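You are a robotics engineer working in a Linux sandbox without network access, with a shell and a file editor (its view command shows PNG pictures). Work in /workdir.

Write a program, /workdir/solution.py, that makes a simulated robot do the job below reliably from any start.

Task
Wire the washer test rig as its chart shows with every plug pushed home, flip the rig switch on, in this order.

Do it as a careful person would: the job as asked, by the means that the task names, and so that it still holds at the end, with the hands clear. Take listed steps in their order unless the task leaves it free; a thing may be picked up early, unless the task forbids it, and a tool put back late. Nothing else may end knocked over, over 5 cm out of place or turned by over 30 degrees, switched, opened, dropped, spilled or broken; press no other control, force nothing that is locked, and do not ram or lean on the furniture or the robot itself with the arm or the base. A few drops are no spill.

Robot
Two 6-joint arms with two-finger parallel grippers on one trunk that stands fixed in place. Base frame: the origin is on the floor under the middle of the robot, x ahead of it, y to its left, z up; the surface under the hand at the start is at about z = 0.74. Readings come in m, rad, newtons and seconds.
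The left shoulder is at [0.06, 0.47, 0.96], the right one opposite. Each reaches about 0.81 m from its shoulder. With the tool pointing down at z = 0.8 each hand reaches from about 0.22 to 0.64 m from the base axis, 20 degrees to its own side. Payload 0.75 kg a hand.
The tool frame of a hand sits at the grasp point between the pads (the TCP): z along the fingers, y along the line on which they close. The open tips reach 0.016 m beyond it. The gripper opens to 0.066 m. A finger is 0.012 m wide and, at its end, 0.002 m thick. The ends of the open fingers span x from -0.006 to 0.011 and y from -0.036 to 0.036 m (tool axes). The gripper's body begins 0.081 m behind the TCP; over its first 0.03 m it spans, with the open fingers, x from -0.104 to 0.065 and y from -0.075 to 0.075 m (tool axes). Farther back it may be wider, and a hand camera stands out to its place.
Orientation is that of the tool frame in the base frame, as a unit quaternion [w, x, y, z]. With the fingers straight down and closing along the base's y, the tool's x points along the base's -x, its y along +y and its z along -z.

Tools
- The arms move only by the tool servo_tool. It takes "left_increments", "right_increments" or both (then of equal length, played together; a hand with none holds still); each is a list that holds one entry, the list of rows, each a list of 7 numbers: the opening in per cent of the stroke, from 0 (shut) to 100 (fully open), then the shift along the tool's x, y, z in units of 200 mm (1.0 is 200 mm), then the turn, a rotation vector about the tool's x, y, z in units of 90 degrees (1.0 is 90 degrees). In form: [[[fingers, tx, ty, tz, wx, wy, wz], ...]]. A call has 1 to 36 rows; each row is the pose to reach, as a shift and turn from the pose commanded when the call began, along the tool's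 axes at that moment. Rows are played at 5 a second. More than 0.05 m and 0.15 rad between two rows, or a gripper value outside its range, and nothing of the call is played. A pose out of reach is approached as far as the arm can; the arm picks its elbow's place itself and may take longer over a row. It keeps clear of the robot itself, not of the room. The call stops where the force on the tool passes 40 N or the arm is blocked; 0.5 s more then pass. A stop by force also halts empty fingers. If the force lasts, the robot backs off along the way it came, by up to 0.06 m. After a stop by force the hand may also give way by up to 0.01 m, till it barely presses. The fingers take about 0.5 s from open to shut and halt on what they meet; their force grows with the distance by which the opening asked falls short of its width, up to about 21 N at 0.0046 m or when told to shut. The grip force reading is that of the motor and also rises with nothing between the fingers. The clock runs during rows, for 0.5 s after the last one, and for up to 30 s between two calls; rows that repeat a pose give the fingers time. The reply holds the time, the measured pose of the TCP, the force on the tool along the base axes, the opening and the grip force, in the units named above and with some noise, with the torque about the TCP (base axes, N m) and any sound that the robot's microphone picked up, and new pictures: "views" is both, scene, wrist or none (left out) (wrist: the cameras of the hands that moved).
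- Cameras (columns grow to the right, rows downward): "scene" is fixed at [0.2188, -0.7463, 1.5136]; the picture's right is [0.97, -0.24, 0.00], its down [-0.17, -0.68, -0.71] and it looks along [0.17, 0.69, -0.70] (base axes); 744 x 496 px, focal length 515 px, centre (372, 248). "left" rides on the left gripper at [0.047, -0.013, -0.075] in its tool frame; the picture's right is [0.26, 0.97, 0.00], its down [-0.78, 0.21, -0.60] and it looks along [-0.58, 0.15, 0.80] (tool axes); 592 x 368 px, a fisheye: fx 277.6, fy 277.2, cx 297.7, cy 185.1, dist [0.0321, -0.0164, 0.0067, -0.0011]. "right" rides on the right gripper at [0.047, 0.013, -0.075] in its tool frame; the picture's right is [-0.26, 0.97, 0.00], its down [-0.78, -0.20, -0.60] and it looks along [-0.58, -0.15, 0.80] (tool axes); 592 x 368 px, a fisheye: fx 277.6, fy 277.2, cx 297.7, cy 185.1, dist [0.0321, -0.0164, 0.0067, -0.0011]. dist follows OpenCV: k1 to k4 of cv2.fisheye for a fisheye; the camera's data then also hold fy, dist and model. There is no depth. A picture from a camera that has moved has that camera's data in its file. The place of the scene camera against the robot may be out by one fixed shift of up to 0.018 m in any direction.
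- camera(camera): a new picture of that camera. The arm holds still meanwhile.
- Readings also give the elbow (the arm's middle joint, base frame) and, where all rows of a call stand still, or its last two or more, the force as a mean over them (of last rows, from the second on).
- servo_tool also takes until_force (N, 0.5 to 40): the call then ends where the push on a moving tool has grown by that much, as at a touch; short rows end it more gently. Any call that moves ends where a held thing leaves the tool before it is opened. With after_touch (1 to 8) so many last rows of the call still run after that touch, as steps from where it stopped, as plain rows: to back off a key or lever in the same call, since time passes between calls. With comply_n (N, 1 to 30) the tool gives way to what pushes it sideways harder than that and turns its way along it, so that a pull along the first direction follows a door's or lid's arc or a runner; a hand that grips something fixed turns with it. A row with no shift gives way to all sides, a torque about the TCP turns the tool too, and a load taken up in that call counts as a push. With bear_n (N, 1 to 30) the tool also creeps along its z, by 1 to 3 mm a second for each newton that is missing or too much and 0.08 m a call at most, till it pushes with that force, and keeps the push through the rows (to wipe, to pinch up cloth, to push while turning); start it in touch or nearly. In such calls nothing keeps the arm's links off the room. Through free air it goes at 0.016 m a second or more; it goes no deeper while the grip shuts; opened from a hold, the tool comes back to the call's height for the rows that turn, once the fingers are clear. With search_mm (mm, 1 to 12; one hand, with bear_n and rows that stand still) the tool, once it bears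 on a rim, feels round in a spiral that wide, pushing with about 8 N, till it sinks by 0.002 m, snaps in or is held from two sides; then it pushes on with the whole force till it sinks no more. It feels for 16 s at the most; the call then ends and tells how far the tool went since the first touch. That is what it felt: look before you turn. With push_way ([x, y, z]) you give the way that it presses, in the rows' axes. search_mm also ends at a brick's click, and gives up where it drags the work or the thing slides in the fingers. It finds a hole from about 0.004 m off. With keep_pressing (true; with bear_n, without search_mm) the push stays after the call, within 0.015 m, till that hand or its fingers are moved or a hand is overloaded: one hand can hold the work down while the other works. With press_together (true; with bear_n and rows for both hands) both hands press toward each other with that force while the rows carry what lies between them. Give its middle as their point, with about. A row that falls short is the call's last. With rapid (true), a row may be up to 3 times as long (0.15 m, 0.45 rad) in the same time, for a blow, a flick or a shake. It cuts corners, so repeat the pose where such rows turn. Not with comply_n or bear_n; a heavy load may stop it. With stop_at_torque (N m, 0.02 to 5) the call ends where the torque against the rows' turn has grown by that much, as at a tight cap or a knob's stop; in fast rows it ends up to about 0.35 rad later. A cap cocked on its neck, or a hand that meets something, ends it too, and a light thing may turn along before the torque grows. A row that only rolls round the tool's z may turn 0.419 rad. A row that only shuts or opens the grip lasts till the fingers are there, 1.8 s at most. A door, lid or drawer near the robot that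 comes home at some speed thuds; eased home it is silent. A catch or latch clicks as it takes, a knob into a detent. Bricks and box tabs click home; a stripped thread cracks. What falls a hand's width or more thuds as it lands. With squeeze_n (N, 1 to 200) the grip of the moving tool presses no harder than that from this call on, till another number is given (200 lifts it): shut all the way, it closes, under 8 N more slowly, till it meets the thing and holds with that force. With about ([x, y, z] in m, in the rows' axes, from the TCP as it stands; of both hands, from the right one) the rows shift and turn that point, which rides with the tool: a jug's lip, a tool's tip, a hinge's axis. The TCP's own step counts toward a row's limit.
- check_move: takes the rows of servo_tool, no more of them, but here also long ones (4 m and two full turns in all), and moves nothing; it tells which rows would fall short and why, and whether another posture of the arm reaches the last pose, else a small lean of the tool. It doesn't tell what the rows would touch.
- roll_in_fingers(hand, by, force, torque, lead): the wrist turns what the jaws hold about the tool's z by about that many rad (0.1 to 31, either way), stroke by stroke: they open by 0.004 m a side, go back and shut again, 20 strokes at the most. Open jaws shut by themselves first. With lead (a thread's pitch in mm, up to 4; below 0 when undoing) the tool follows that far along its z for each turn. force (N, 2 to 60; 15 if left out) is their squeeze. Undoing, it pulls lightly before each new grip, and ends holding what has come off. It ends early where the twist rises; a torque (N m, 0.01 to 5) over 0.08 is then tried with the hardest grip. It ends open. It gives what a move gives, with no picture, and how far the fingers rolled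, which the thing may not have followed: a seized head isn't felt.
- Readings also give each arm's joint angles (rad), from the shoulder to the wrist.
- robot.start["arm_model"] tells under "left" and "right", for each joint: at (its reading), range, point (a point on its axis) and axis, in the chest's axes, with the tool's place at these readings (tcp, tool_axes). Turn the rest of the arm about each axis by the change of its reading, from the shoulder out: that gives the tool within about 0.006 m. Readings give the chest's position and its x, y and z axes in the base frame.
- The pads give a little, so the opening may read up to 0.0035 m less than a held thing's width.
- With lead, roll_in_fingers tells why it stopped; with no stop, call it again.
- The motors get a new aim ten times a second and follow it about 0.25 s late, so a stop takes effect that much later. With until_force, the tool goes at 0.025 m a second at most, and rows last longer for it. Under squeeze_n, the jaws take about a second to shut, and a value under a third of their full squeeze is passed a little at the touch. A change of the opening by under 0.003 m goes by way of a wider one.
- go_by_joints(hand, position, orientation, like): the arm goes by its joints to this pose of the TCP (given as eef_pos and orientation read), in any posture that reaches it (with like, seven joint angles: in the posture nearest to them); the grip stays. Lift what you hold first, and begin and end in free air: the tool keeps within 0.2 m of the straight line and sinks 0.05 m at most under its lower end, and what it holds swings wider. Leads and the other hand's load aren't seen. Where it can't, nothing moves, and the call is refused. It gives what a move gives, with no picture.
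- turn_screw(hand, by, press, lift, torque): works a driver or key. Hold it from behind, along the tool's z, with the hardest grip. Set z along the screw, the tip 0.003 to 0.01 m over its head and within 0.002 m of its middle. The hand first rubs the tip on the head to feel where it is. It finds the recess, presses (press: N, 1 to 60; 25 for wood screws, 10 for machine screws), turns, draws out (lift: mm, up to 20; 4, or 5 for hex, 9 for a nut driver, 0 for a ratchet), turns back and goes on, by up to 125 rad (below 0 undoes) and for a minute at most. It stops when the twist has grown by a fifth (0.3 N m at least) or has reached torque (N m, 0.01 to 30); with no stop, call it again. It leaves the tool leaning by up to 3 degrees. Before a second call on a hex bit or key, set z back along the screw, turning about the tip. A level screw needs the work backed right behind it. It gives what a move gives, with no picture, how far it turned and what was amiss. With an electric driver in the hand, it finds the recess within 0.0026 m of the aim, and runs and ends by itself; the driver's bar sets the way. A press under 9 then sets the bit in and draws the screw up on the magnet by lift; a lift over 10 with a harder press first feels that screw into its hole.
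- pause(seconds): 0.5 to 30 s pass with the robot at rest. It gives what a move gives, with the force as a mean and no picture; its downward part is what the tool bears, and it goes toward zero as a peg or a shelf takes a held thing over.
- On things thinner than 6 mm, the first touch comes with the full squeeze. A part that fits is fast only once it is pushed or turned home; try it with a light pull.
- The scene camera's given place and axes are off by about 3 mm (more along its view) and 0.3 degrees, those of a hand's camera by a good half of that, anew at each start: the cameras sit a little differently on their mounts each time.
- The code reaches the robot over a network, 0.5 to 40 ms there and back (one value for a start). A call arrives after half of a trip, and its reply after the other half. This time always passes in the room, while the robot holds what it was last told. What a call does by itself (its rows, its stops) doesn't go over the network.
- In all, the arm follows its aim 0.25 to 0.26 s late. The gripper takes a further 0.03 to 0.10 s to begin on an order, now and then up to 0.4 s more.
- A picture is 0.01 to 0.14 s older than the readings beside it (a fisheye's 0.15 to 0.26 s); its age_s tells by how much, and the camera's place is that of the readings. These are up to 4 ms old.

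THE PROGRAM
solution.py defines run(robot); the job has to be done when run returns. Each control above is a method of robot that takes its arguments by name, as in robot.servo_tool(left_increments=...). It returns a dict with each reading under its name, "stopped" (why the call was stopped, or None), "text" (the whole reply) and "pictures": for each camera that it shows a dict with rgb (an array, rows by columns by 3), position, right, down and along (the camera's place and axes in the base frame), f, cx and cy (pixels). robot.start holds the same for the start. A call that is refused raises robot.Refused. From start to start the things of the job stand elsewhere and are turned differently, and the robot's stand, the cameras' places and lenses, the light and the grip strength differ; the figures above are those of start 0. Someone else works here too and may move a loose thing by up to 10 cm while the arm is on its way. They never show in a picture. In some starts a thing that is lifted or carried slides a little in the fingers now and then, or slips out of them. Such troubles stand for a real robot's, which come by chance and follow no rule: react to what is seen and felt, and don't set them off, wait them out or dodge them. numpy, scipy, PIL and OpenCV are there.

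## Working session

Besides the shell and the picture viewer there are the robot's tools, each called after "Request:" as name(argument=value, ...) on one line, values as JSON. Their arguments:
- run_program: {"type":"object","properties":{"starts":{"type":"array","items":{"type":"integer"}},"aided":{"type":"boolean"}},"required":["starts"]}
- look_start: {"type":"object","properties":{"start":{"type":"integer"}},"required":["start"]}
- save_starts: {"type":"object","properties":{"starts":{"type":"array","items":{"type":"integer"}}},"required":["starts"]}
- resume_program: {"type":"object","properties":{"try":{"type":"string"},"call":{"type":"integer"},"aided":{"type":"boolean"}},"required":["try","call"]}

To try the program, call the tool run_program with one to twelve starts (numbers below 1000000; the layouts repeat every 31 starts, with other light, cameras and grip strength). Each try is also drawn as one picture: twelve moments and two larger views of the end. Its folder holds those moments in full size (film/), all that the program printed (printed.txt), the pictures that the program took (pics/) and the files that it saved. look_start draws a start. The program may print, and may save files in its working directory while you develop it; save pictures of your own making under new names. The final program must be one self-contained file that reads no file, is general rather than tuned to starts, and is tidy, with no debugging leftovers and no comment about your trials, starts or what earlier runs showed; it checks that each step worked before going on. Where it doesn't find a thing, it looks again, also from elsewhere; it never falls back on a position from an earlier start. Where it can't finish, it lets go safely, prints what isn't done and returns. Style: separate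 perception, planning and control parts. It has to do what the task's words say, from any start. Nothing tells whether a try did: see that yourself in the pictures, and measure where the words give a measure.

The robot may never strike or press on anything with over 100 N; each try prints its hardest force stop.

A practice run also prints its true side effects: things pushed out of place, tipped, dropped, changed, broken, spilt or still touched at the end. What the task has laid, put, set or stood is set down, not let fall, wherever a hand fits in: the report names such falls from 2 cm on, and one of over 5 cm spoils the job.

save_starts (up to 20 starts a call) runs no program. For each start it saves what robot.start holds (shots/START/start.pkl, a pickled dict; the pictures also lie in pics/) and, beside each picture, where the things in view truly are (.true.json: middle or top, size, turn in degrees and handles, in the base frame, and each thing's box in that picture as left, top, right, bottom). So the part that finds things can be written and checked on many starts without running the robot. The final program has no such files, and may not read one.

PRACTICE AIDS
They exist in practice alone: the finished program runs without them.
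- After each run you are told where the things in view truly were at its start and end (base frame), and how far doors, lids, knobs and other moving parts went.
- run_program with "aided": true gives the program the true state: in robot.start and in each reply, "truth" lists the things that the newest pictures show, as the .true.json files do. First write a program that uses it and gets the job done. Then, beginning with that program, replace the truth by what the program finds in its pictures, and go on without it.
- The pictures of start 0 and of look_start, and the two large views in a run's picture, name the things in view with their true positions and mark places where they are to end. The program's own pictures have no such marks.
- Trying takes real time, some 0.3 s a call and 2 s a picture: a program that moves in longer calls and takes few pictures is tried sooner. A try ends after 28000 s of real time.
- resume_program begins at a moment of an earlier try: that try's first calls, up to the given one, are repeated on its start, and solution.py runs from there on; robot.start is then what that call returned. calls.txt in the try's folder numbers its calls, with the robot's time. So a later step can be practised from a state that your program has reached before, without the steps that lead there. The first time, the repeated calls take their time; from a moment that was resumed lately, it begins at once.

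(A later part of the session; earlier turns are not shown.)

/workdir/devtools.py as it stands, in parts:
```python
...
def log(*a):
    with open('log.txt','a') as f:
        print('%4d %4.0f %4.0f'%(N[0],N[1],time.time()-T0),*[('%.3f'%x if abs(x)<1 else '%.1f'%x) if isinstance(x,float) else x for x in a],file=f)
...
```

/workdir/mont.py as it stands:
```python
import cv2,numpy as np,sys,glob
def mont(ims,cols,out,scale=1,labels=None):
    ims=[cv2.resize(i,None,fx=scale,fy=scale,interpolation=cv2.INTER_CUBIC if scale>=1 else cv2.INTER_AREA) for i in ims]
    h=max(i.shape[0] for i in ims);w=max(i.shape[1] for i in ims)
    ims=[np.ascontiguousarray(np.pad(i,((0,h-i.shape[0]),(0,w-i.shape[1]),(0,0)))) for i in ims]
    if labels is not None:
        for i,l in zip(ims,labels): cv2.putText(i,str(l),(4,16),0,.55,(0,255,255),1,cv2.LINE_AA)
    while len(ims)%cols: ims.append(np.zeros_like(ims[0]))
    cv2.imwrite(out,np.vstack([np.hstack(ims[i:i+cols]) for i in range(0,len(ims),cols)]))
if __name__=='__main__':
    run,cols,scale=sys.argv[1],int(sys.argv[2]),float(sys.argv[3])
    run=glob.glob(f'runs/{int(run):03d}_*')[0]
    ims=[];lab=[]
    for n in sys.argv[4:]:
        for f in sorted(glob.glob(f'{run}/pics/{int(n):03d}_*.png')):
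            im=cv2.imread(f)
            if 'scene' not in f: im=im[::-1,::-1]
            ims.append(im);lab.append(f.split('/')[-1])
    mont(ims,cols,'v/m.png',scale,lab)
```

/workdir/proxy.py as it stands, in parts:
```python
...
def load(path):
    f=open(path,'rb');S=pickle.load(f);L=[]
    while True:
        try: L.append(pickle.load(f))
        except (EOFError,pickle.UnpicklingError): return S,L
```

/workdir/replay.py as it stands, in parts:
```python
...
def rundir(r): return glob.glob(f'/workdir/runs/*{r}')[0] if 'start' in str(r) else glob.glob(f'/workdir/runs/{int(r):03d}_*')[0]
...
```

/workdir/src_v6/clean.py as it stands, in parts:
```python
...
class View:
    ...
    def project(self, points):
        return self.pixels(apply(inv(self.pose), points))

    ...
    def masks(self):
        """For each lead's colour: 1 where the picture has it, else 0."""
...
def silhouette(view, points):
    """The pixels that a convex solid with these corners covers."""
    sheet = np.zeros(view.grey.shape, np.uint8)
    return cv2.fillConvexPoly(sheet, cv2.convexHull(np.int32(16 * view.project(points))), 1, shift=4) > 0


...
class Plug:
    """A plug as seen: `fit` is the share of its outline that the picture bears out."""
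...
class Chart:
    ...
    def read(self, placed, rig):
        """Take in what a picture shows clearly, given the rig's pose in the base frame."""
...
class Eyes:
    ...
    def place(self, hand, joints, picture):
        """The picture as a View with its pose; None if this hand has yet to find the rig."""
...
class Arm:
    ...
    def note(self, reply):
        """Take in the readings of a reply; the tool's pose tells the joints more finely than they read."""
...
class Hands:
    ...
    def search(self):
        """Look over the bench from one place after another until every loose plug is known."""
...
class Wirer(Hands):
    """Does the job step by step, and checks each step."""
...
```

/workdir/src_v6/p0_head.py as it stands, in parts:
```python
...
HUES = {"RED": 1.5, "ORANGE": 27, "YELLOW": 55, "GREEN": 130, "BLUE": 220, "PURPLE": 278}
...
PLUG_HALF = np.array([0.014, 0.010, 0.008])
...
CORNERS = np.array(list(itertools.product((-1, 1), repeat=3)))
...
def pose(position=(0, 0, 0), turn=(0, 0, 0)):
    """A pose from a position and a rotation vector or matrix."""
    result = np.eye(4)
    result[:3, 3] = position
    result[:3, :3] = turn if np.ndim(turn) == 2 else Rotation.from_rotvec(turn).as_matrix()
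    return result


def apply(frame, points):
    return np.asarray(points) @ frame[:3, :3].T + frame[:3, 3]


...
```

```bash
cd /workdir; cat src/p5_plan*; cat an31.py an40.py an41.py an43.py; cat res.py; cat devtools.py
```

```text
# ======================================================================================
# Planning
# ======================================================================================
# Solids as (lower corner, upper corner): the bench, the rig's board, its boxes and the parts on it.
FIXED_SOLIDS = np.array([
    [(-1, -1, -1), (1, 1, -0.006)],
    [(BOARD_FRONT, -0.45, 0), (0.14, 0.45, FRONT_Z[0])],
    [(0, -0.44, 0), (0.14, 0.44, FRONT_Z[1])],
    [(0.02, -0.44, 0), (0.14, 0.44, 0.125)],
])
TRAVEL_Z = 0.13
OPENING_Z = 0.09
CARRY_Z = 0.056
CARRY_X = -0.10
HOVER = 0.045
STAND_OFF = 0.012
RELEASE_OPENING = 0.031
HOVER_OPENING = 0.042


def hand_points(opening):
    """Points on the outside of the hand, in the tool's frame."""
    depth = np.linspace(0, 0.066, 12)
    faces = [side * (opening / 2 + outer * (0.002 + 0.38 * depth)) for side in (-1, 1) for outer in (0, 1)]
    points = [np.c_[edge + slope * depth, face, FINGERTIP[2] - depth]
              for edge, slope in ((-0.002, -0.39), (0.003, -0.06), (0.008, 0.27)) for face in faces]
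    for x, half_width, z in ((-0.04, 0.075, -0.075), (0.025, 0.075, -0.075), (0.065, 0.025, -0.072),
                             (-0.10, 0.035, -0.095), (-0.122, 0.035, -0.12)):
        points.append(np.array([[x, y, z] for y in np.linspace(-half_width, half_width, 5)]))
    return np.concatenate(points)


def solids_of(sockets):
    """All that the hand must not touch: the fixed solids and the plugs that are in."""
    half = np.array([0.02, *PLUG_HALF[1:]])
    plugs = [[-0.02, socket.y, SOCKET_Z] + np.array([-half, half]) for socket in sockets if socket.filled]
    return np.concatenate([FIXED_SOLIDS, np.reshape(plugs, (-1, 2, 3))])


def clearance(tool, opening, solids):
    """The least distance between the hand and the solids; below zero if it is in one."""
    points = apply(tool, hand_points(opening))[:, None]
    return np.maximum(solids[:, 0] - points, points - solids[:, 1]).max(-1).min()


def strain(arm, tool):
    """How near a pose takes the arm to the ends of its reach or to a straight wrist; inf if too near."""
    joints = arm.joints_for(tool)
    if joints is None:
        return np.inf
    room = np.r_[arm.chain.room(joints)[[1, 2, 3, 5]], joints[4]]
    spare = (room - [0.025, 0.35, 0.9, 0.15, 0.18]) / [0.25, 0.4, 0.8, 0.3, 0.25]
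    return np.inf if spare.min() < 0 else 3 * (np.maximum(1 - spare, 0) ** 2).sum()


def within_reach(arm, tools):
    return [tool for tool in tools if strain(arm, tool) < np.inf]


def pose_cost(arm, tool, opening, solids):
    """How bad it is to work at a pose; inf if it can't be done."""
    gap = clearance(tool, opening, solids)
    return np.inf if gap < 0.001 else strain(arm, tool) + max(0.005 - gap, 0) / 0.002


def grasp_pose(tilt, setback, swivel=0):
    """The tool in the frame of a level plug: its fingertips low on the body and short of the front."""
    lean = np.radians(tilt)
    tips = [0.006 * np.tan(lean) - 0.001 - setback, 0, 0.005 * abs(np.sin(lean)) - 0.0055]
    return hand_pose(tips, tilt, swivel) @ pose(-FINGERTIP)


@dataclass
class Plan:
    """Which arm takes a plug how, and the plug's goal.

    The hand comes `swivel` degrees askew, and the closing fingers turn the plug into line.
    """
    cost: float
    arm: "Arm"
    tilt: float
    setback: float
    swivel: float
    goal: np.ndarray

    @property
    def is_relay(self):
        return self.goal[2, 3] < SOCKET_Z

    def tool_at(self, plug):
        return level(plug.pose) @ grasp_pose(self.tilt, self.setback, self.swivel)


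def plan_move(arms, plug, goal, solids, tilts=(15, 20, 25, 30, 35, 40, 45)):
    """The easiest way to take a plug and bring it to `goal`, or None."""
    best = Plan(np.inf, None, 0, 0, 0, goal)
    for arm, tilt, setback in itertools.product(arms, tilts, (0, 0.004)):
        cost = abs(tilt - 24) / 20 + 100 * setback
        if cost < best.cost:
            cost += 1.5 * pose_cost(arm, goal @ grasp_pose(tilt, setback), RELEASE_OPENING, solids)
        for swivel in (0, -12, 12, -24, 24):
            plan = Plan(cost + (swivel / 16) ** 2, arm, tilt, setback, swivel, goal)
            if plan.cost < best.cost:
                plan.cost += pose_cost(arm, plan.tool_at(plug), RELEASE_OPENING, solids)
                best = min(best, plan, key=lambda option: option.cost)
    return best if best.arm else None


def plan_relay(arms, plug, socket, solids, view):
    """A move to a place on the bench, free in this picture, from which the plug is easier to plug in; or None."""
    places = []
    turned = heading(plug.pose)
    across = np.linspace(min(plug.at[1], socket.y) - 0.02, max(plug.at[1], socket.y) + 0.02, 6)
    for x, y, yaw in itertools.product((-0.09, -0.125, -0.16), across, {0, 0.35 * turned}):
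        place = Plug(plug.colour, pose([x, y, PLUG_HALF[2]], [0, 0, np.radians(yaw)]))
        if onward := plan_move(arms, place, socket.home, solids, (20, 30, 40)):
            places.append((onward.cost + 5 * norm(place.at - plug.at) + 25 * clutter(view, place), place.pose))
    options = []
    for cost, place in sorted(places, key=lambda entry: entry[0]):
        if plan := plan_move(arms, plug, place, solids, (-10, 0, 10, 25, 40)):
            plan.cost += cost
            options.append(plan)
        if len(options) == 4:
            break
    return min(options, key=lambda plan: plan.cost, default=None)


def fitted_grasp(plug, plan, room):
    """The tool's pose and opening for a grasp with so much room on each side; it stays above a lead that is close."""
    left, right = np.clip((np.array(room) - 0.002) / 2, 0.004, 0.006)
    opening = 2 * PLUG_HALF[1] + left + right + 0.01 * abs(np.sin(np.radians(plan.swivel)))
    return pose([0, 0, 0.003 * (min(room) < 0.008)]) @ plan.tool_at(plug) @ pose([0, (left - right) / 2, 0]), opening


def squared_grasp(plug, swivel, tool):
    """The tool's pose in the frame of a plug that the fingers have just centred and turned into line."""
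    grasp = inv(level(plug.pose) @ pose(turn=[0, 0, np.radians(swivel)])) @ tool
    return hand_pose([grasp[0, 3], 0, grasp[2, 3]], np.degrees(np.arctan2(-grasp[2, 0], -grasp[0, 0])))


def skimming_pose(tool, plug, gap):
    """A pose of the tool, drawn back along the fingers until their tips are `gap` above a plug's top."""
    rise = plug.at[2] + PLUG_HALF[2] + gap - apply(tool, FINGERTIP + [FINGERTIP_HALF, 0, 0])[2]
    return tool @ pose([0, 0, rise / tool[2, 2]])


def sweeping_way(spots, onward):
    """The way in which a lead that takes up these spots of a plug is best pushed.

    One that lies across goes back, away from where the plug is bound.  One that lies along rises toward
    the rig, so it passes over the nose more easily than over the tail.
    """
    along = np.linalg.svd(spots - spots.mean(0), full_matrices=False)[2][0]
    if abs(along[0]) < abs(along[1]):
        return -onward - [1, 0]
    return 2 * np.array([abs(along[1]), -np.sign(along[1]) * along[0]])


def clearing_stroke(taken, plug, plan, gap, solids):
    """How the shut fingers sweep other leads, which take up the points `taken`, out of the way of a grasp.

    Returns the tool's poses where they come down, where they stop and over the grasp, all `gap` above
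    the plug's top; None if nothing is in the way.
    """
    skim = skimming_pose(plan.tool_at(plug), plug, gap)
    along = skim[:3, 2]
    frame = pose(apply(skim, FINGERTIP), [0, 0, np.radians(heading(skim) + 180)])
    spots = apply(inv(frame), taken - np.outer((taken[:, 2] - frame[2, 3]) / along[2], along))[:, :2]
    caught = spots[(np.abs(spots) < [0.013, RELEASE_OPENING / 2 + 0.003]).all(1)]
    if len(caught) < 5:
        return None
    liked = sweeping_way(caught, unit(apply(inv(frame), plan.goal[:3, 3])[:2]))
    log("  liked", liked * 10)  #dbg

    def shifted(shift):
        return pose(frame[:3, :2] @ shift) @ skim

    def push_from(entry):
        return unit(caught[np.argsort(norm(caught - entry, axis=1))[:max(len(caught) // 4, 5)]].mean(0) - entry)

    def cost(entry):
        hit = (np.abs(spots - entry) < [0.0085, 0.005]).all(1).sum()
        return 0.01 * hit + norm(entry) - 0.005 * push_from(entry) @ liked

    for entry in sorted(grid_shifts(*np.eye(2), 0.024, 0.003), key=cost)[:20]:
        stroke = shifted(entry), shifted(0.01 * push_from(entry)), skim
        if all(pose_cost(plan.arm, way, 0, solids) < np.inf for way in stroke):
            return stroke
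    return None


def tipping_stroke(plug, plan, side):
    """The tool's poses between which the shut fingers push a plug that lies on its side over to one side."""
    rise = 2 * PLUG_HALF[1] - 0.002 - plug.at[2]
    return [level(plug.pose) @ pose([0, side * y, rise]) @ grasp_pose(plan.tilt, 0) for y in (-0.017, 0.01)]


def lead_shifting_path(arm, pinch, side, solids):
    """The tool's way that lifts a pinched lead to one side, and toward the rig so that it stays slack."""
    tools = [pose(shift) @ pinch for shift in ((0, 0, 0.01), (0.012, 0.014 * side, 0.012), (0.025, 0.03 * side, 0.006))]
    return [tool for tool in tools if pose_cost(arm, tool, RELEASE_OPENING, solids) < np.inf]


def lifting_path(start, x):
    """A plug's way up to the carrying height, and back from the rig to `x` if it is nearer than that."""
    rise = CARRY_Z - start[2, 3]
    return [pose([0, 0, rise / 3]) @ start, pose([min(x - start[0, 3], 0), 0, rise]) @ start]


def carry_path(start, goal):
    """A plug's way from where it lies to just before its goal: low, but over the plugs that are in."""
    if abs(start[1, 3] - goal[1, 3]) < 0.02:
        return lifting_path(start, -0.07)
    return lifting_path(start, CARRY_X) + [pose([CARRY_X - goal[0, 3], 0, CARRY_Z - goal[2, 3]]) @ goal]


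def wiping_path(socket):
    """A plug's way out of a socket and down the rig's front, so that its nose takes along a lead that hangs there."""
    nose_tips = ((-0.016, 0), (-0.016, 0.016), (-0.002, 0.016), (-0.002, -0.016), (-0.024, -0.016))
    return [pose([x - NOSE_LENGTH, 0, z]) @ socket.home for x, z in nose_tips]


def on_bench(tool, grasp):
    """A pose of the tool lowered until the plug in it, or a fingertip, all but touches the bench."""
    body = np.r_[CORNERS * (PLUG_HALF - 0.001), [NOSE_TIP - [0, 0, 0.004]]]
    lowest = min(apply(tool @ inv(grasp), body)[:, 2].min(), apply(tool, hand_points(0))[:, 2].min())
    return pose([min(-0.05 - tool[0, 3], 0), 0, 0.002 - lowest]) @ tool


def way_out(arm):
    """The pose that draws a low hand back along its fingers until they may open; none if it isn't low."""
    rise = OPENING_Z - arm.tool[2, 3]
    ways = [arm.tool @ pose([0, 0, -rise]), pose([0, 0, rise]) @ arm.tool]
    return within_reach(arm, ways)[:1] if rise > 0.005 else []


def way_up(arm):
    """The pose that takes the hand straight up to the travelling height; none if it is about there."""
    tool = arm.tool
    rise = TRAVEL_Z - tool[2, 3]
    ways = [pose([0, 0, rise]) @ tool, tool @ pose([0, 0, -rise]), tool @ pose([0, 0, -rise / 2])]
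    return within_reach(arm, ways)[:1] if rise > 0.02 else []


def vantage(arms, liked_arm, place, away, liked_tilt, yaw):
    """An arm and a pose from which `place` shows between the open fingers, `away` beyond them."""
    options = []
    for arm, tilt in itertools.product(arms, (0, 12, 24, 36, 48)):
        tool = hand_pose(place, tilt, yaw) @ pose([0.25 * away - 0.005, 0, -away])
        cost = pose_cost(arm, tool, FULL_OPENING, FIXED_SOLIDS) + abs(tilt - liked_tilt) / 25
        options.append((cost + 1.5 * (arm is not liked_arm), arm, tool))
    cost, arm, tool = min(options, key=lambda option: option[0])
    if cost == np.inf:
        raise Trouble("no hand can look there")
    return arm, tool


def switch_pose(arms):
    """The arm for the switch, and its pose with the shut fingertips where the lever stands upright."""
    options = []
    for arm, tilt in itertools.product(arms, (20, 25, 30, 35, 40, 45)):
        tips = LEVER_PIVOT + [0, 0, 0.007 + FINGERTIP_HALF * np.sin(np.radians(tilt))]
        tool = hand_pose(tips, tilt) @ pose(-FINGERTIP)
        options.append((strain(arm, tool) + abs(tilt - 25) / 20, arm, tool))
    return min(options, key=lambda option: option[0])[1:]


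def pair_up(sockets, loose):
    """Give the known loose plugs their sockets, such that the two ends of a lead don't cross."""
    pairs = []
    for colour, plugs in loose.items():
        empty = [socket for socket in sockets if socket.colour == colour and not socket.filled]
        pairs += min((list(zip(plugs, order)) for order in itertools.permutations(empty)),
                     key=lambda choice: sum((plug.at[1] - socket.y) ** 2 for plug, socket in choice))
    return pairs


def lead_path(plugs, length):
    """Roughly how a lead lies, given its plugs' poses: back from each, bulging a little, and across."""
    tails = np.array([apply(plug, [-PLUG_HALF[0] - TAIL_LENGTH, 0, 0])[:2] for plug in plugs])
    span = abs(tails[0, 1] - tails[1, 1])
    back = tails[:, 0].mean() - (length + 0.043 - span) / 2
    legs = []
    for plug, (x, y) in zip(plugs, tails):
        depth, out = max(x - back, 0.03), np.sign(y - tails[:, 1].mean())
        legs.append([plug[:2, 3], (x, y), (x - 0.55 * depth, y + 0.11 * out * depth), (x - 0.85 * depth, y),
                     (x - depth, y - out * min(0.05, span / 2))])
    bends = legs[0] + legs[1][::-1]
    return np.concatenate([np.linspace(a, b, 20) for a, b in zip(bends, bends[1:])])


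def drawn_after(plug, socket):
    """A loose plug's pose once the other end of its lead has been brought to a socket."""
    reach = 0.85 * LEAD_LENGTHS[plug.colour]
    shift = np.clip(plug.at[1], socket.y - reach, socket.y + reach) - plug.at[1]
    return pose([-0.45 * abs(shift), shift, 0]) @ level(plug.pose) @ pose(turn=[0, 0, -9 * shift])


def snagging(path, own_path, socket):
    """How likely a plug, at the start of its own lead's path, is to snag on a lead that was laid over it.

    That lead may cover the plug; or it lies on the plug's cable, and the way to the socket leads over it.
    """
    loop = np.float32([(0, path[0, 1]), *path, (0, path[-1, 1])])
    inside = np.clip([cv2.pointPolygonTest(loop, tuple(point), True) / 0.015
                      for point in (own_path[0], (-0.04, socket.y), *own_path[20:80:10])], -1, 1)
    parted = (1 - inside[0] * inside[1:]) / 2
    return 2 * parted[0] * parted[1:].max() + covering(path, own_path[0])


def covering(path, place):
    return np.clip((0.034 - norm(path - place, axis=1).min()) / 0.022, 0, 1) ** 2


def next_pair(pairs, sockets, side):
    """The plug and socket to do next, in the order that least often snags, swings or drags a lead.

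    `side` is that of the arm at work, which is kept where that costs nothing.
    """
    plugs = {socket.name: plug for plug, socket in pairs}
    by_name = {socket.name: socket for socket in sockets}
    ends = {colour: frozenset(socket.name for socket in sockets if socket.colour == colour) for colour in HUES}
    mate = {name: min(ends[socket.colour] - {name}) for name, socket in by_name.items()}

    @lru_cache(None)
    def path_from(name, loose):
        """The path of a lead from one of its ends, with these of its ends still loose."""
        def pose_of(end):
            if end not in loose:
                return by_name[end].home
            return plugs[end].pose if mate[end] in loose else drawn_after(plugs[end], by_name[mate[end]])

        return lead_path([pose_of(name), pose_of(mate[name])], LEAD_LENGTHS[by_name[name].colour])

    @lru_cache(None)
    def hindrance(name, colour, loose):
        """What a lead adds to the cost of filling the socket `name`, with these ends of both leads loose."""
        socket, theirs = by_name[name], loose & ends[colour]
        own_path = path_from(name, loose & ends[socket.colour])
        if colour == socket.colour:
            if len(theirs) == 1:
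                return 0
            other = plugs[mate[name]].at[1]
            squeeze = (abs(other - plugs[name].at[1]) - abs(other - socket.y)) / LEAD_LENGTHS[colour]
            return 7 * max(squeeze, 0) ** 2 + 2 * abs(drawn_after(plugs[mate[name]], socket)[1, 3] - other)
        path = path_from(min(ends[colour]), theirs)
        if len(theirs) == 2:
            return 0.3 * covering(path, own_path[0])
        return snagging(path, own_path, socket) * (1.5 - len(theirs) / 2)

    def cost(name, loose, last_side):
        own_side = 1 if by_name[name].y + plugs[name].at[1] > 0.08 else -1
        own = sum(hindrance(name, colour, loose & (ends[colour] | {name, mate[name]})) for colour in HUES)
        return own + 0.03 * (own_side != last_side) + least_cost(loose - {name}, own_side)

    @lru_cache(None)
    def least_cost(loose, last_side):
        return min((cost(name, loose, last_side) for name in loose), default=0)

    log("order cost", float(least_cost(frozenset(plugs), side)))  #dbg
    return min(pairs, key=lambda pair: cost(pair[1].name, frozenset(plugs), side) + 0.4 * pair[1].setbacks)

from replay import *
import time,gc
from mont import mont
import devtools
def views(r,extra=None):
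    S,L=load(rundir(r)+'/log.pkl')
    if extra: L=L[:extra[1]]+load(rundir(extra[0])+'/log.pkl')[1]
    class R: start=S
    W=Wirer(R)
    for i,(name,kw,o) in enumerate(L):
        for a in W.arms:
            if a.hand+'_increments' in kw:
                a.note(o)
                if a.hand in o['pictures']:
                    v=W.eyes.place(a.hand,a.joints,o['pictures'][a.hand])
                    if v and a.opening>.025: yield i+1,v
def show(p): return f'{p.colour} {p.at*1000} ypr {Rotation.from_matrix(p.pose[:3,:3]).as_euler("ZYX",degrees=True)} fit {p.fit:.2f}'
if __name__=='__main__':
  for n,v in views('015_start93',('018_start93',77)):
    if n>77:
        t=time.time();print(n,[show(p) for p in loose_plugs(v,'RED',True)],time.time()-t,[show(p) for p in loose_plugs(v,'RED')])
from an31 import *
D=pickle.load(open('seen.pkl','rb'));k=0
for r,n,v,c,P,f in D:
    v.grey=cv2.cvtColor(v.rgb,cv2.COLOR_RGB2GRAY).astype(np.float32);p=Plug(c,P,f)
    if not has_its_colour(v,p): print('colour',r,n,c)
    if lead_lies_along(v,p): print('along',r,n,c)
    v.grey=None;v.__dict__.pop('masks')
for r,ns,c in (('027_start150',(10,15,165,166,170,172),None),('027_start149',(148,149,153,155),None)):
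  for n,v in views(r):
    if n>max(ns): break
    if n in ns:
        print(r,n,[(p.colour,np.round(p.at[1]*1000),bool(lead_lies_along(v,p))) for c in (('GREEN',) if n>99 else ('ORANGE','YELLOW')) for p in loose_plugs(v,c,0)])
from an31 import *
import wire as Wm
def shares(v,p):
    s=silhouette(v,apply(p.pose,CORNERS*(PLUG_HALF-0.001)))
    d={c:v.masks[c][s].mean() for c in HUES}
    own=d.pop(p.colour);o=max(d,key=d.get)
    return round(float(own),2),o,round(float(d[o]),2)
D=pickle.load(open('seen.pkl','rb'));R=[]
for r,n,v,c,P,f in D:
    v.grey=cv2.cvtColor(v.rgb,cv2.COLOR_RGB2GRAY).astype(np.float32);p=Plug(c,P,f)
    R.append((shares(v,p),r,n,c,round(f,2)))
    v.grey=None;v.__dict__.pop('masks')
print(len(R))
for x in sorted(R)[:15]: print(x)
loose_plugs.__globals__['has_its_colour']=lambda v,p:True
for r,ns,c in (('027_start150',(10,15,165,166,170,172),None),('027_start149',(148,149,153,155),None)):
  for n,v in views(r):
    if n>max(ns): break
    if n in ns:
        print(r,n,[(p.colour,np.round(p.at[1]*1000),shares(v,p),bool(lead_lies_along(v,p))) for c in (('GREEN',) if n>99 else ('ORANGE','YELLOW')) for p in loose_plugs(v,c,0)])
from an31 import *
D=pickle.load(open('seen.pkl','rb'));R=[]
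for r,n,v,c,P,f in D:
    if norm(v.pose[:3,3]-P[:3,3])>0.16: continue
    v.grey=cv2.cvtColor(v.rgb,cv2.COLOR_RGB2GRAY).astype(np.float32);p=Plug(c,P,f)
    R.append((len(leads_over([v], p, [0.006], 0.006, rear=0.008)),len(leads_over([v], p, np.arange(0.006, 0.035, 0.004), 0.006, rear=0.008))))
    v.grey=None;v.__dict__.pop('masks')
R=np.array(R);print(len(R),(R[:,0]>3).sum(),(R[:,1]>8).sum(),((R[:,0]>3)&(R[:,1]<=8)).sum(),sorted(R[:,1].tolist()))
import sys
run,n,body=sys.argv[1],int(sys.argv[2]),sys.argv[3]
open('solution.py','w').write(open('src/wire.py').read()+f'''

def run(robot):
    from rebuild import rebuild
    w, loc = rebuild(globals(), Proxy(robot), "{run}", {n})
    def one(name):
        plug, socket = next(p for p in pair_up(w.sockets, w.eyes.loose) if p[1].name == name)
        for _ in range(4):
            socket.tries += 1
            if w.attempt(w.wire, plug, socket) and socket.filled:
                return
            w.search()
            plug = next(p for p in pair_up(w.sockets, w.eyes.loose) if p[1].name == name)[0]
    for s in w.sockets: s.tries = 0
    {body}
''')
import pickle,time,os,sys,numpy as np,cv2
np.set_printoptions(suppress=True,linewidth=200,precision=1)
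N=[0,0.];T0=time.time();IMS=[]
def log(*a):
    with open('log.txt','a') as f:
        print('%4d %4.0f %4.0f'%(N[0],N[1],time.time()-T0),*[('%.3f'%x if abs(x)<1 else '%.1f'%x) if isinstance(x,float) else x for x in a],file=f)
def _apply(T,P): return np.asarray(P)@T[:3,:3].T+T[:3,3]
def snap(v,P,tag,size=150,span=.04):
    u=v.project(P[:3,3]);r=span/np.linalg.norm(P[:3,3]-v.pose[:3,3])*v.focal[0];s=size/2/r
    A=np.array([[-s,0,size/2+s*u[0]],[0,-s,size/2+s*u[1]]])
    im=cv2.warpAffine(np.clip(255*(v.rgb[...,::-1]/255.)**.7,0,255).astype(np.uint8),A,(size,size),flags=cv2.INTER_CUBIC)
    X=np.array([[x,y,z] for x in (-.0133,.0133) for y in (-.0093,.0093) for z in (-.0073,.0073)]+[[.026,y,.004] for y in (-.006,.006)])
    if tag!='switch':
        for a in (v.project(_apply(P,X))@A[:,:2].T+A[:,2]).round().astype(int): cv2.circle(im,tuple(a),1,(255,255,255),-1)
    cv2.putText(im,f'{N[0]} {tag}',(2,12),0,.4,(0,255,255),1,cv2.LINE_AA);IMS.append(im)
    L=IMS+[IMS[0]*0]*(-len(IMS)%12)
    cv2.imwrite('crops.jpg',np.vstack([np.hstack(L[i:i+12]) for i in range(0,len(L),12)]),[1,90])
class Proxy:
    def __init__(s,robot):
        s._r=robot;s.start=robot.start;s.Refused=robot.Refused;s._f=open('log.pkl','wb');pickle.dump(robot.start,s._f)
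    def __getattr__(s,name):
        def call(**kw):
            try: o=getattr(s._r,name)(**kw)
            except s._r.Refused as e: log('REFUSED',e);raise
            pickle.dump((name,kw,o),s._f);s._f.flush();N[0]+=1;N[1]=o.get('t',N[1])
            if o.get('stopped'): log('STOPPED',o['stopped'][:150])
            for l in o['text'].split('\n'):
                if not l.startswith(('left','right','t:','chest','stop','heard: snap','picture')) and l.strip(): log('TEXT',l[:200])
            return o
        return call
```

```bash
cd /workdir; cat replay.py rebuild.py ed.py; ls runs | tail -60 | tr '\n' ' '; grep -h "on top" runs/037*/log.txt | wc -l; grep "on top" runs/037*/log.txt | awk '$NF>0.005'; cat an44.py an42.py
```

```text
import sys,glob,pickle,os;sys.path.insert(0,'/workdir/src')
import wire
from wire import *
from proxy import load
np.set_printoptions(suppress=True,linewidth=220,precision=1)
def rundir(r): return glob.glob(f'/workdir/runs/*{r}')[0] if 'start' in str(r) else glob.glob(f'/workdir/runs/{int(r):03d}_*')[0]
def replay(r,fresh=False):
    d=rundir(r);f=d+'/views.pkl'
    if os.path.exists(f) and not fresh: return pickle.load(open(f,'rb'))
    S,L=load(d+'/log.pkl')
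    class R: start=S
    W=Wirer(R);V={}
    for i,(name,kw,o) in enumerate(L):
        for a in W.arms:
            if a.hand+'_increments' in kw:
                a.note(o)
                if a.hand in o['pictures']:
                    v=W.eyes.place(a.hand,a.joints,o['pictures'][a.hand])
                    if v: v.hand,v.tool,v.opening,v.joints,v.rig=a.hand,a.tool,a.opening,a.joints,W.calibration.rig;V[i+1]=v
    pickle.dump(V,open(f,'wb'));return V
"""dev: run an earlier try's own code on its logged replies up to call n, and hand its state to the present code."""
import sys,types,pickle,os
from proxy import load
def rebuild(G,robot,run,n):
    d='/workdir/runs/'+run;S,L=load(d+'/log.pkl');L=L[:n]
    old=types.ModuleType('old');sys.modules['old']=old
    exec(open(d+'/solution.py').read(),old.__dict__)
    old.log=old.snap=lambda *a,**k:None;old.Proxy=lambda r:r
    class Stop(BaseException): pass
    class Fake:
        start=S;Refused=robot.Refused;i=0
        def servo_tool(s,**kw):
            if s.i==n: raise Stop
            s.i+=1;return L[s.i-1][2]
    loc={}
    try: old.run(Fake())
    except Stop:
        tb=sys.exc_info()[2]
        while tb: loc[tb.tb_frame.f_code.co_name]=dict(tb.tb_frame.f_locals);tb=tb.tb_next
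    w=loc['run']['wirer']
    for o in [w,w.eyes,w.calibration,*w.arms,*w.sockets,*w.eyes.marks,*w.calibration.chains.values(),*sum(w.eyes.loose.values(),[])]: o.__class__=G[type(o).__name__]
    for a in w.arms: a.robot=robot
    w.calibration.sightings=[s[:2]+(getattr(s[2],"read",s[2]),)+s[3:] for s in w.calibration.sightings]
    return w,loc
def sub(f,a,b):
    f='/workdir/src/'+[x for x in __import__('os').listdir('/workdir/src') if x.startswith(f+'_')][0]
    s=open(f).read();assert s.count(a)==1,(f,a,s.count(a));open(f,'w').write(s.replace(a,b))

def cut(f,a,b,new):
    f='/workdir/src/'+[x for x in __import__('os').listdir('/workdir/src') if x.startswith(f+'_')][0]
    s=open(f).read();i=s.index(a);j=s.index(b,i);open(f,'w').write(s[:i]+new+s[j:])
020_start99 021_start74 022_start108 022_start109 022_start110 022_start111 023_start112 023_start113 023_start114 023_start115 024_start116 024_start117 024_start118 024_start119 025_start116 026_start120 026_start121 026_start122 026_start123 026_start125 026_start126 026_start127 026_start128 026_start143 026_start144 026_start145 026_start146 027_start147 027_start148 027_start149 027_start150 027_start151 027_start152 027_start153 027_start154 027_start155 027_start156 027_start157 027_start158 028_start150 029_start150 030_start150 031_start150 032_start150 033_start150 034_start150 035_start101 036_start101 037_start129 037_start131 037_start132 037_start133 037_start135 037_start136 037_start139 037_start140 037_start141 037_start142 037_start180 037_start181 20
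runs/037_start129/log.txt:  55  114  212   on top 0.138
runs/037_start132/log.txt:  53  131  235   on top 0.078
runs/037_start135/log.txt:  36   82  125   on top 0.924
runs/037_start136/log.txt:  19   59  128   on top 0.106
runs/037_start141/log.txt: 160  300  514   on top 0.009
runs/037_start141/log.txt: 175  322  555   on top 0.142
runs/037_start141/log.txt: 201  360  612   on top 0.107
runs/037_start142/log.txt:  51  108  197   on top 0.064
runs/037_start180/log.txt: 169  305  523   on top 0.222
runs/037_start181/log.txt: 119  229  428   on top 0.007
from an31 import *
h=pose([-0.014,0.110,0.046])
for n,v in views('037_start181'):
    if n<28: continue
    if norm(v.pose[:3,3]-h[:3,3])<0.3:
        p=seated_plug(v,'BLUE',h)
        if p.fit>0.7: print(n,round(p.fit,2),twist(inv(h)@p.pose)*1000)
from an31 import *
D=pickle.load(open('seen.pkl','rb'));ims=[];lab=[]
pal={c:cv2.cvtColor(np.float32([[[h,1,1]]]),cv2.COLOR_HSV2BGR)[0,0]*255 for c,h in HUES.items()}
def add(v,p,t):
    c=v.project(p.at).astype(int);x,y=np.clip(c,[60,60],[592-60,368-60])
    m=np.zeros(v.rgb.shape,np.uint8)
    for k in HUES: m[v.masks[k]>0]=pal[k]
    for im in (v.rgb[...,::-1],m):
        ims.append(cv2.resize(np.ascontiguousarray(im[y-60:y+60,x-60:x+60][::-1,::-1]),None,fx=2.5,fy=2.5,interpolation=cv2.INTER_NEAREST));lab.append(t)
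for r,n,v,c,P,f in D:
    if (r,n) in (('020_start104',132),('020_start104',133),('020_start101',105),('020_start101',106)):
        v.grey=cv2.cvtColor(v.rgb,cv2.COLOR_RGB2GRAY).astype(np.float32);add(v,Plug(c,P,f),f'{r[-3:]} {n}')
for n,v in views('027_start150'):
    if n>172: break
    if n in (15,166,170,172):
        for p in loose_plugs(v,'YELLOW' if n==15 else 'GREEN',0): add(v,p,f'150 {n}')
mont(ims,4,'v/m.png',1,lab)
```

```bash
cd /workdir; cat > an45.py <<'E'
from an31 import *
import re
def allviews(r,ns):
    S,L=load(rundir(r)+'/log.pkl')
    class R: start=S
    W=Wirer(R)
    for i,(name,kw,o) in enumerate(L[:max(ns)]):
        for a in W.arms:
            if a.hand+'_increments' in kw:
                a.note(o)
                if a.hand in o['pictures']:
                    v=W.eyes.place(a.hand,a.joints,o['pictures'][a.hand])
                    if v and i+1 in ns: yield i+1,v
out=[]
for d in sorted(glob.glob('runs/037*')):
    lines=open(d+'/log.txt').read().split('\n')
    ns={}
    col=None;seen=None
    for l in lines:
        m=re.search(r'wire (\w+) ',l)
        if m: col=m.group(1)
        m=re.search(r'seen \[(.*?)\] (\S+)',l)
        if m: seen=(np.array(m.group(1).split(),float)/1000,float(m.group(2)))
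        if 'on top' in l: ns[int(l.split()[0])]=(col,seen,float(l.split()[-1]))
    if not ns: continue
    for n,v in allviews(d.split('/')[1],ns):
        c,(at,h),s=ns[n]
        out.append((d[-3:],n,v,c,pose(at,[0,0,np.radians(h)]),s));print(d,n,c,s,flush=True)
pickle.dump(out,open('shed.pkl','wb'))
E
time python3 an45.py
```

```text
runs/037_start129 55 YELLOW 0.138
runs/037_start129 113 BLUE 0.0
runs/037_start131 56 BLUE 0.0
runs/037_start132 53 YELLOW 0.078
runs/037_start135 36 YELLOW 0.924
runs/037_start135 188 GREEN 0.0
runs/037_start135 220 GREEN 0.0
runs/037_start136 19 YELLOW 0.106
runs/037_start136 42 BLUE 0.0
runs/037_start136 103 RED 0.0
runs/037_start139 128 BLUE 0.0
runs/037_start140 141 BLUE 0.0
runs/037_start141 160 ORANGE 0.009
runs/037_start141 175 YELLOW 0.142
runs/037_start141 201 YELLOW 0.107
runs/037_start142 51 YELLOW 0.064
runs/037_start142 97 RED 0.0
runs/037_start180 169 GREEN 0.222
runs/037_start180 199 GREEN 0.0
runs/037_start181 119 GREEN 0.007
real	1m52.937s
user	1m51.993s
sys	0m1.013s
```

```bash
cd /workdir; cat > an46.py <<'E'
from an31 import *
D=pickle.load(open('shed.pkl','rb'));ims=[];lab=[]
pal={c:cv2.cvtColor(np.float32([[[h,1,1]]]),cv2.COLOR_HSV2BGR)[0,0]*255 for c,h in HUES.items()}
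def hsv(v): return cv2.split(cv2.cvtColor(cv2.GaussianBlur(v.rgb/v.white,(0,0),0.6).astype(np.float32),cv2.COLOR_RGB2HSV))
def add(v,p,t):
    c=v.project(p.at).astype(int);x,y=np.clip(c,[75,75],[592-75,368-75])
    m=np.zeros(v.rgb.shape,np.uint8)
    v.__dict__.pop('masks',None)
    for k in HUES: m[v.masks[k]>0]=pal[k]
    for im in (v.rgb[...,::-1],m):
        ims.append(cv2.resize(np.ascontiguousarray(im[y-75:y+75,x-75:x+75][::-1,::-1]),None,fx=2,fy=2,interpolation=cv2.INTER_NEAREST));lab.append(t)
for r,n,v,c,P,s in D:
    if c not in ('YELLOW','ORANGE','RED'): continue
    p=Plug(c,P)
    top=silhouette(v,apply(p.pose,CORNERS*[0.008,0.011,0.001]+[0.003,0,PLUG_HALF[2]]))
    h,sa,va=hsv(v);k=top&(sa>.38)&(sa*va>9)
    print(r,n,c,s,'white',np.round(v.white*100),'hue',np.percentile((h[k]+90)%360-90,[1,3,10,30,50,90]),'sat',np.percentile(sa[k]*100,[3,50,90]),'val',np.percentile(va[k],[3,50,90]))
    add(v,p,f'{r} {n}')
mont(ims,4,'v/m.png',1,lab)
E
python3 an46.py
```

```text
129 55 YELLOW 0.138 white [102. 102.  95.] hue [37.7 38.8 40.5 42.  42.9 44.1] sat [47.4 74.4 77.2] val [ 21.5  99.5 122.7]
132 53 YELLOW 0.078 white [105. 101.  93.] hue [37.7 38.8 41.4 42.8 43.9 45.3] sat [45.2 72.8 76.3] val [ 22.6 120.3 160.4]
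135 36 YELLOW 0.924 white [ 91. 101. 108.] hue [28.3 30.2 35.3 38.9 39.6 40.7] sat [46.9 73.3 80.9] val [ 30.7  68.  104.7]
136 19 YELLOW 0.106 white [101. 102.  97.] hue [38.  39.2 40.8 41.8 42.3 43.2] sat [44.  64.3 72. ] val [27.8 62.1 90.9]
136 103 RED 0.0 white [100. 102.  98.] hue [-0.1  0.6  1.4  2.4  3.1  4.7] sat [44.4 71.  78.6] val [22.5 46.6 57.1]
141 160 ORANGE 0.009 white [ 99. 101. 100.] hue [14.4 15.4 16.7 17.8 18.4 19.3] sat [45.5 78.6 83.2] val [28.5 74.1 97.7]
141 175 YELLOW 0.142 white [ 99. 101. 100.] hue [38.1 39.9 40.7 41.4 42.1 43.9] sat [49.1 72.1 75.4] val [ 36.5  89.  141.8]
141 201 YELLOW 0.107 white [ 99. 101. 101.] hue [37.  39.2 40.8 41.6 42.1 43.2] sat [45.7 73.4 77. ] val [ 38.1  89.5 114.1]
142 51 YELLOW 0.064 white [101. 100.  99.] hue [37.  39.1 41.5 42.5 43.  45.3] sat [44.7 74.  78.2] val [ 26.8  83.9 159.2]
142 97 RED 0.0 white [101. 100.  99.] hue [-0.2  0.4  1.7  2.8  3.5  5.1] sat [49.7 69.7 79.7] val [24.3 45.6 62.1]
```

View /workdir/v/m.png

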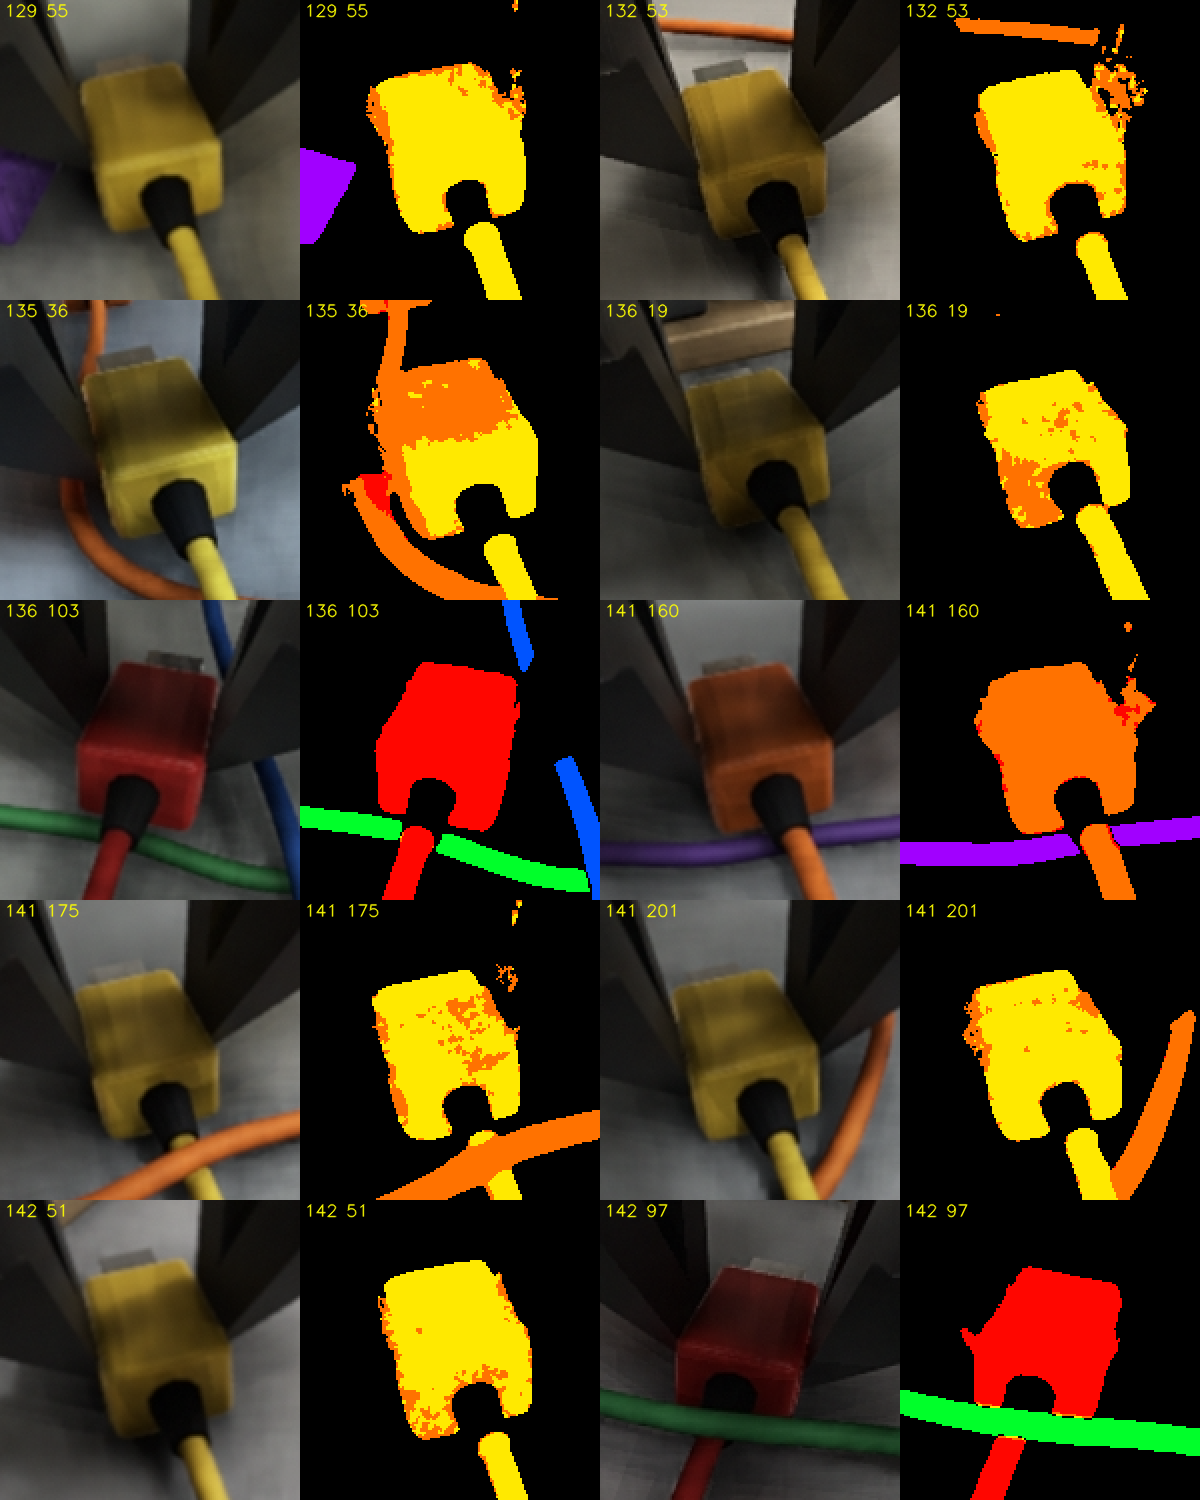

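```bash
cd /workdir; cat > an47.py <<'E'
from an31 import *
def hsv(v): return cv2.split(cv2.cvtColor(cv2.GaussianBlur(v.rgb/v.white,(0,0),0.6).astype(np.float32),cv2.COLOR_RGB2HSV))
D=[x[:5]+(1,) for x in pickle.load(open('shed.pkl','rb'))]+pickle.load(open('seen.pkl','rb'))
R={c:[] for c in ('RED','ORANGE','YELLOW')}
for r,n,v,c,P,f in D:
    if c not in R or f<0.85: continue
    v.grey=cv2.cvtColor(v.rgb,cv2.COLOR_RGB2GRAY).astype(np.float32)
    s=silhouette(v,apply(P,CORNERS*(PLUG_HALF-0.002)))
    h,sa,va=hsv(v);k=s&(sa>.5)&(sa*va>9)
    h=(h+90)%360-90
    for b in range(0,280,30):
        kk=k&(va>=b)&(va<b+30)
        if kk.sum()>15: R[c].append((b,np.median(h[kk])))
    v.grey=None
for c in R:
    A=np.array(R[c]);print(c)
    for b in range(0,280,30):
        x=A[A[:,0]==b,1]
        if len(x): print('  ',b,len(x),np.percentile(x,[0,2,10,50,90,98,100]))
E
python3 an47.py
```

```text
RED
   0 13 [-0.3 -0.2  0.   2.2  3.   3.4  3.6]
   30 27 [0.8 0.8 0.9 1.7 2.5 2.8 2.9]
   60 28 [0.7 0.8 1.  1.3 1.9 2.2 2.4]
   90 28 [0.9 0.9 1.  1.5 1.9 2.7 3.3]
   120 34 [0.8 0.8 1.1 1.6 1.9 2.4 3.1]
   150 28 [0.7 0.7 0.9 1.4 1.8 1.8 1.9]
   180 16 [0.6 0.6 0.7 1.3 1.7 1.8 1.8]
   210 7 [0.4 0.4 0.5 0.9 1.5 1.7 1.8]
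   240 1 [1.3 1.3 1.3 1.3 1.3 1.3 1.3]
ORANGE
   0 7 [14.8 14.8 15.  16.  16.7 17.  17.1]
   30 16 [17.  17.2 17.8 18.2 18.9 19.5 19.5]
   60 11 [18.8 18.9 19.2 19.7 20.6 21.2 21.4]
   90 11 [19.2 19.2 19.5 20.  20.8 21.6 21.8]
   120 22 [19.3 19.3 20.  20.5 21.9 23.2 23.5]
   150 25 [21.  21.1 21.2 21.7 23.  24.7 25.4]
   180 26 [22.3 22.3 22.6 23.9 26.5 28.4 29.5]
   210 24 [25.2 25.3 25.5 26.7 32.1 41.8 49.6]
   240 15 [26.4 26.5 26.9 29.8 43.8 50.4 50.5]
YELLOW
   0 20 [34.5 34.6 36.  40.4 42.9 44.4 45.1]
   30 27 [39.3 39.5 40.2 42.6 43.8 44.4 44.6]
   60 23 [39.9 40.6 41.6 42.6 44.  45.3 45.6]
   90 19 [41.4 41.5 41.9 43.  44.6 45.6 46.1]
   120 28 [42.5 42.6 43.1 44.3 45.3 46.1 46.4]
   150 28 [43.4 43.7 44.1 45.6 47.3 48.9 49.1]
   180 28 [44.7 45.1 45.8 47.7 50.6 51.5 52. ]
   210 28 [47.  47.  48.2 50.2 53.4 54.5 54.8]
   240 12 [49.6 49.7 50.2 52.  58.6 60.5 60.9]
```

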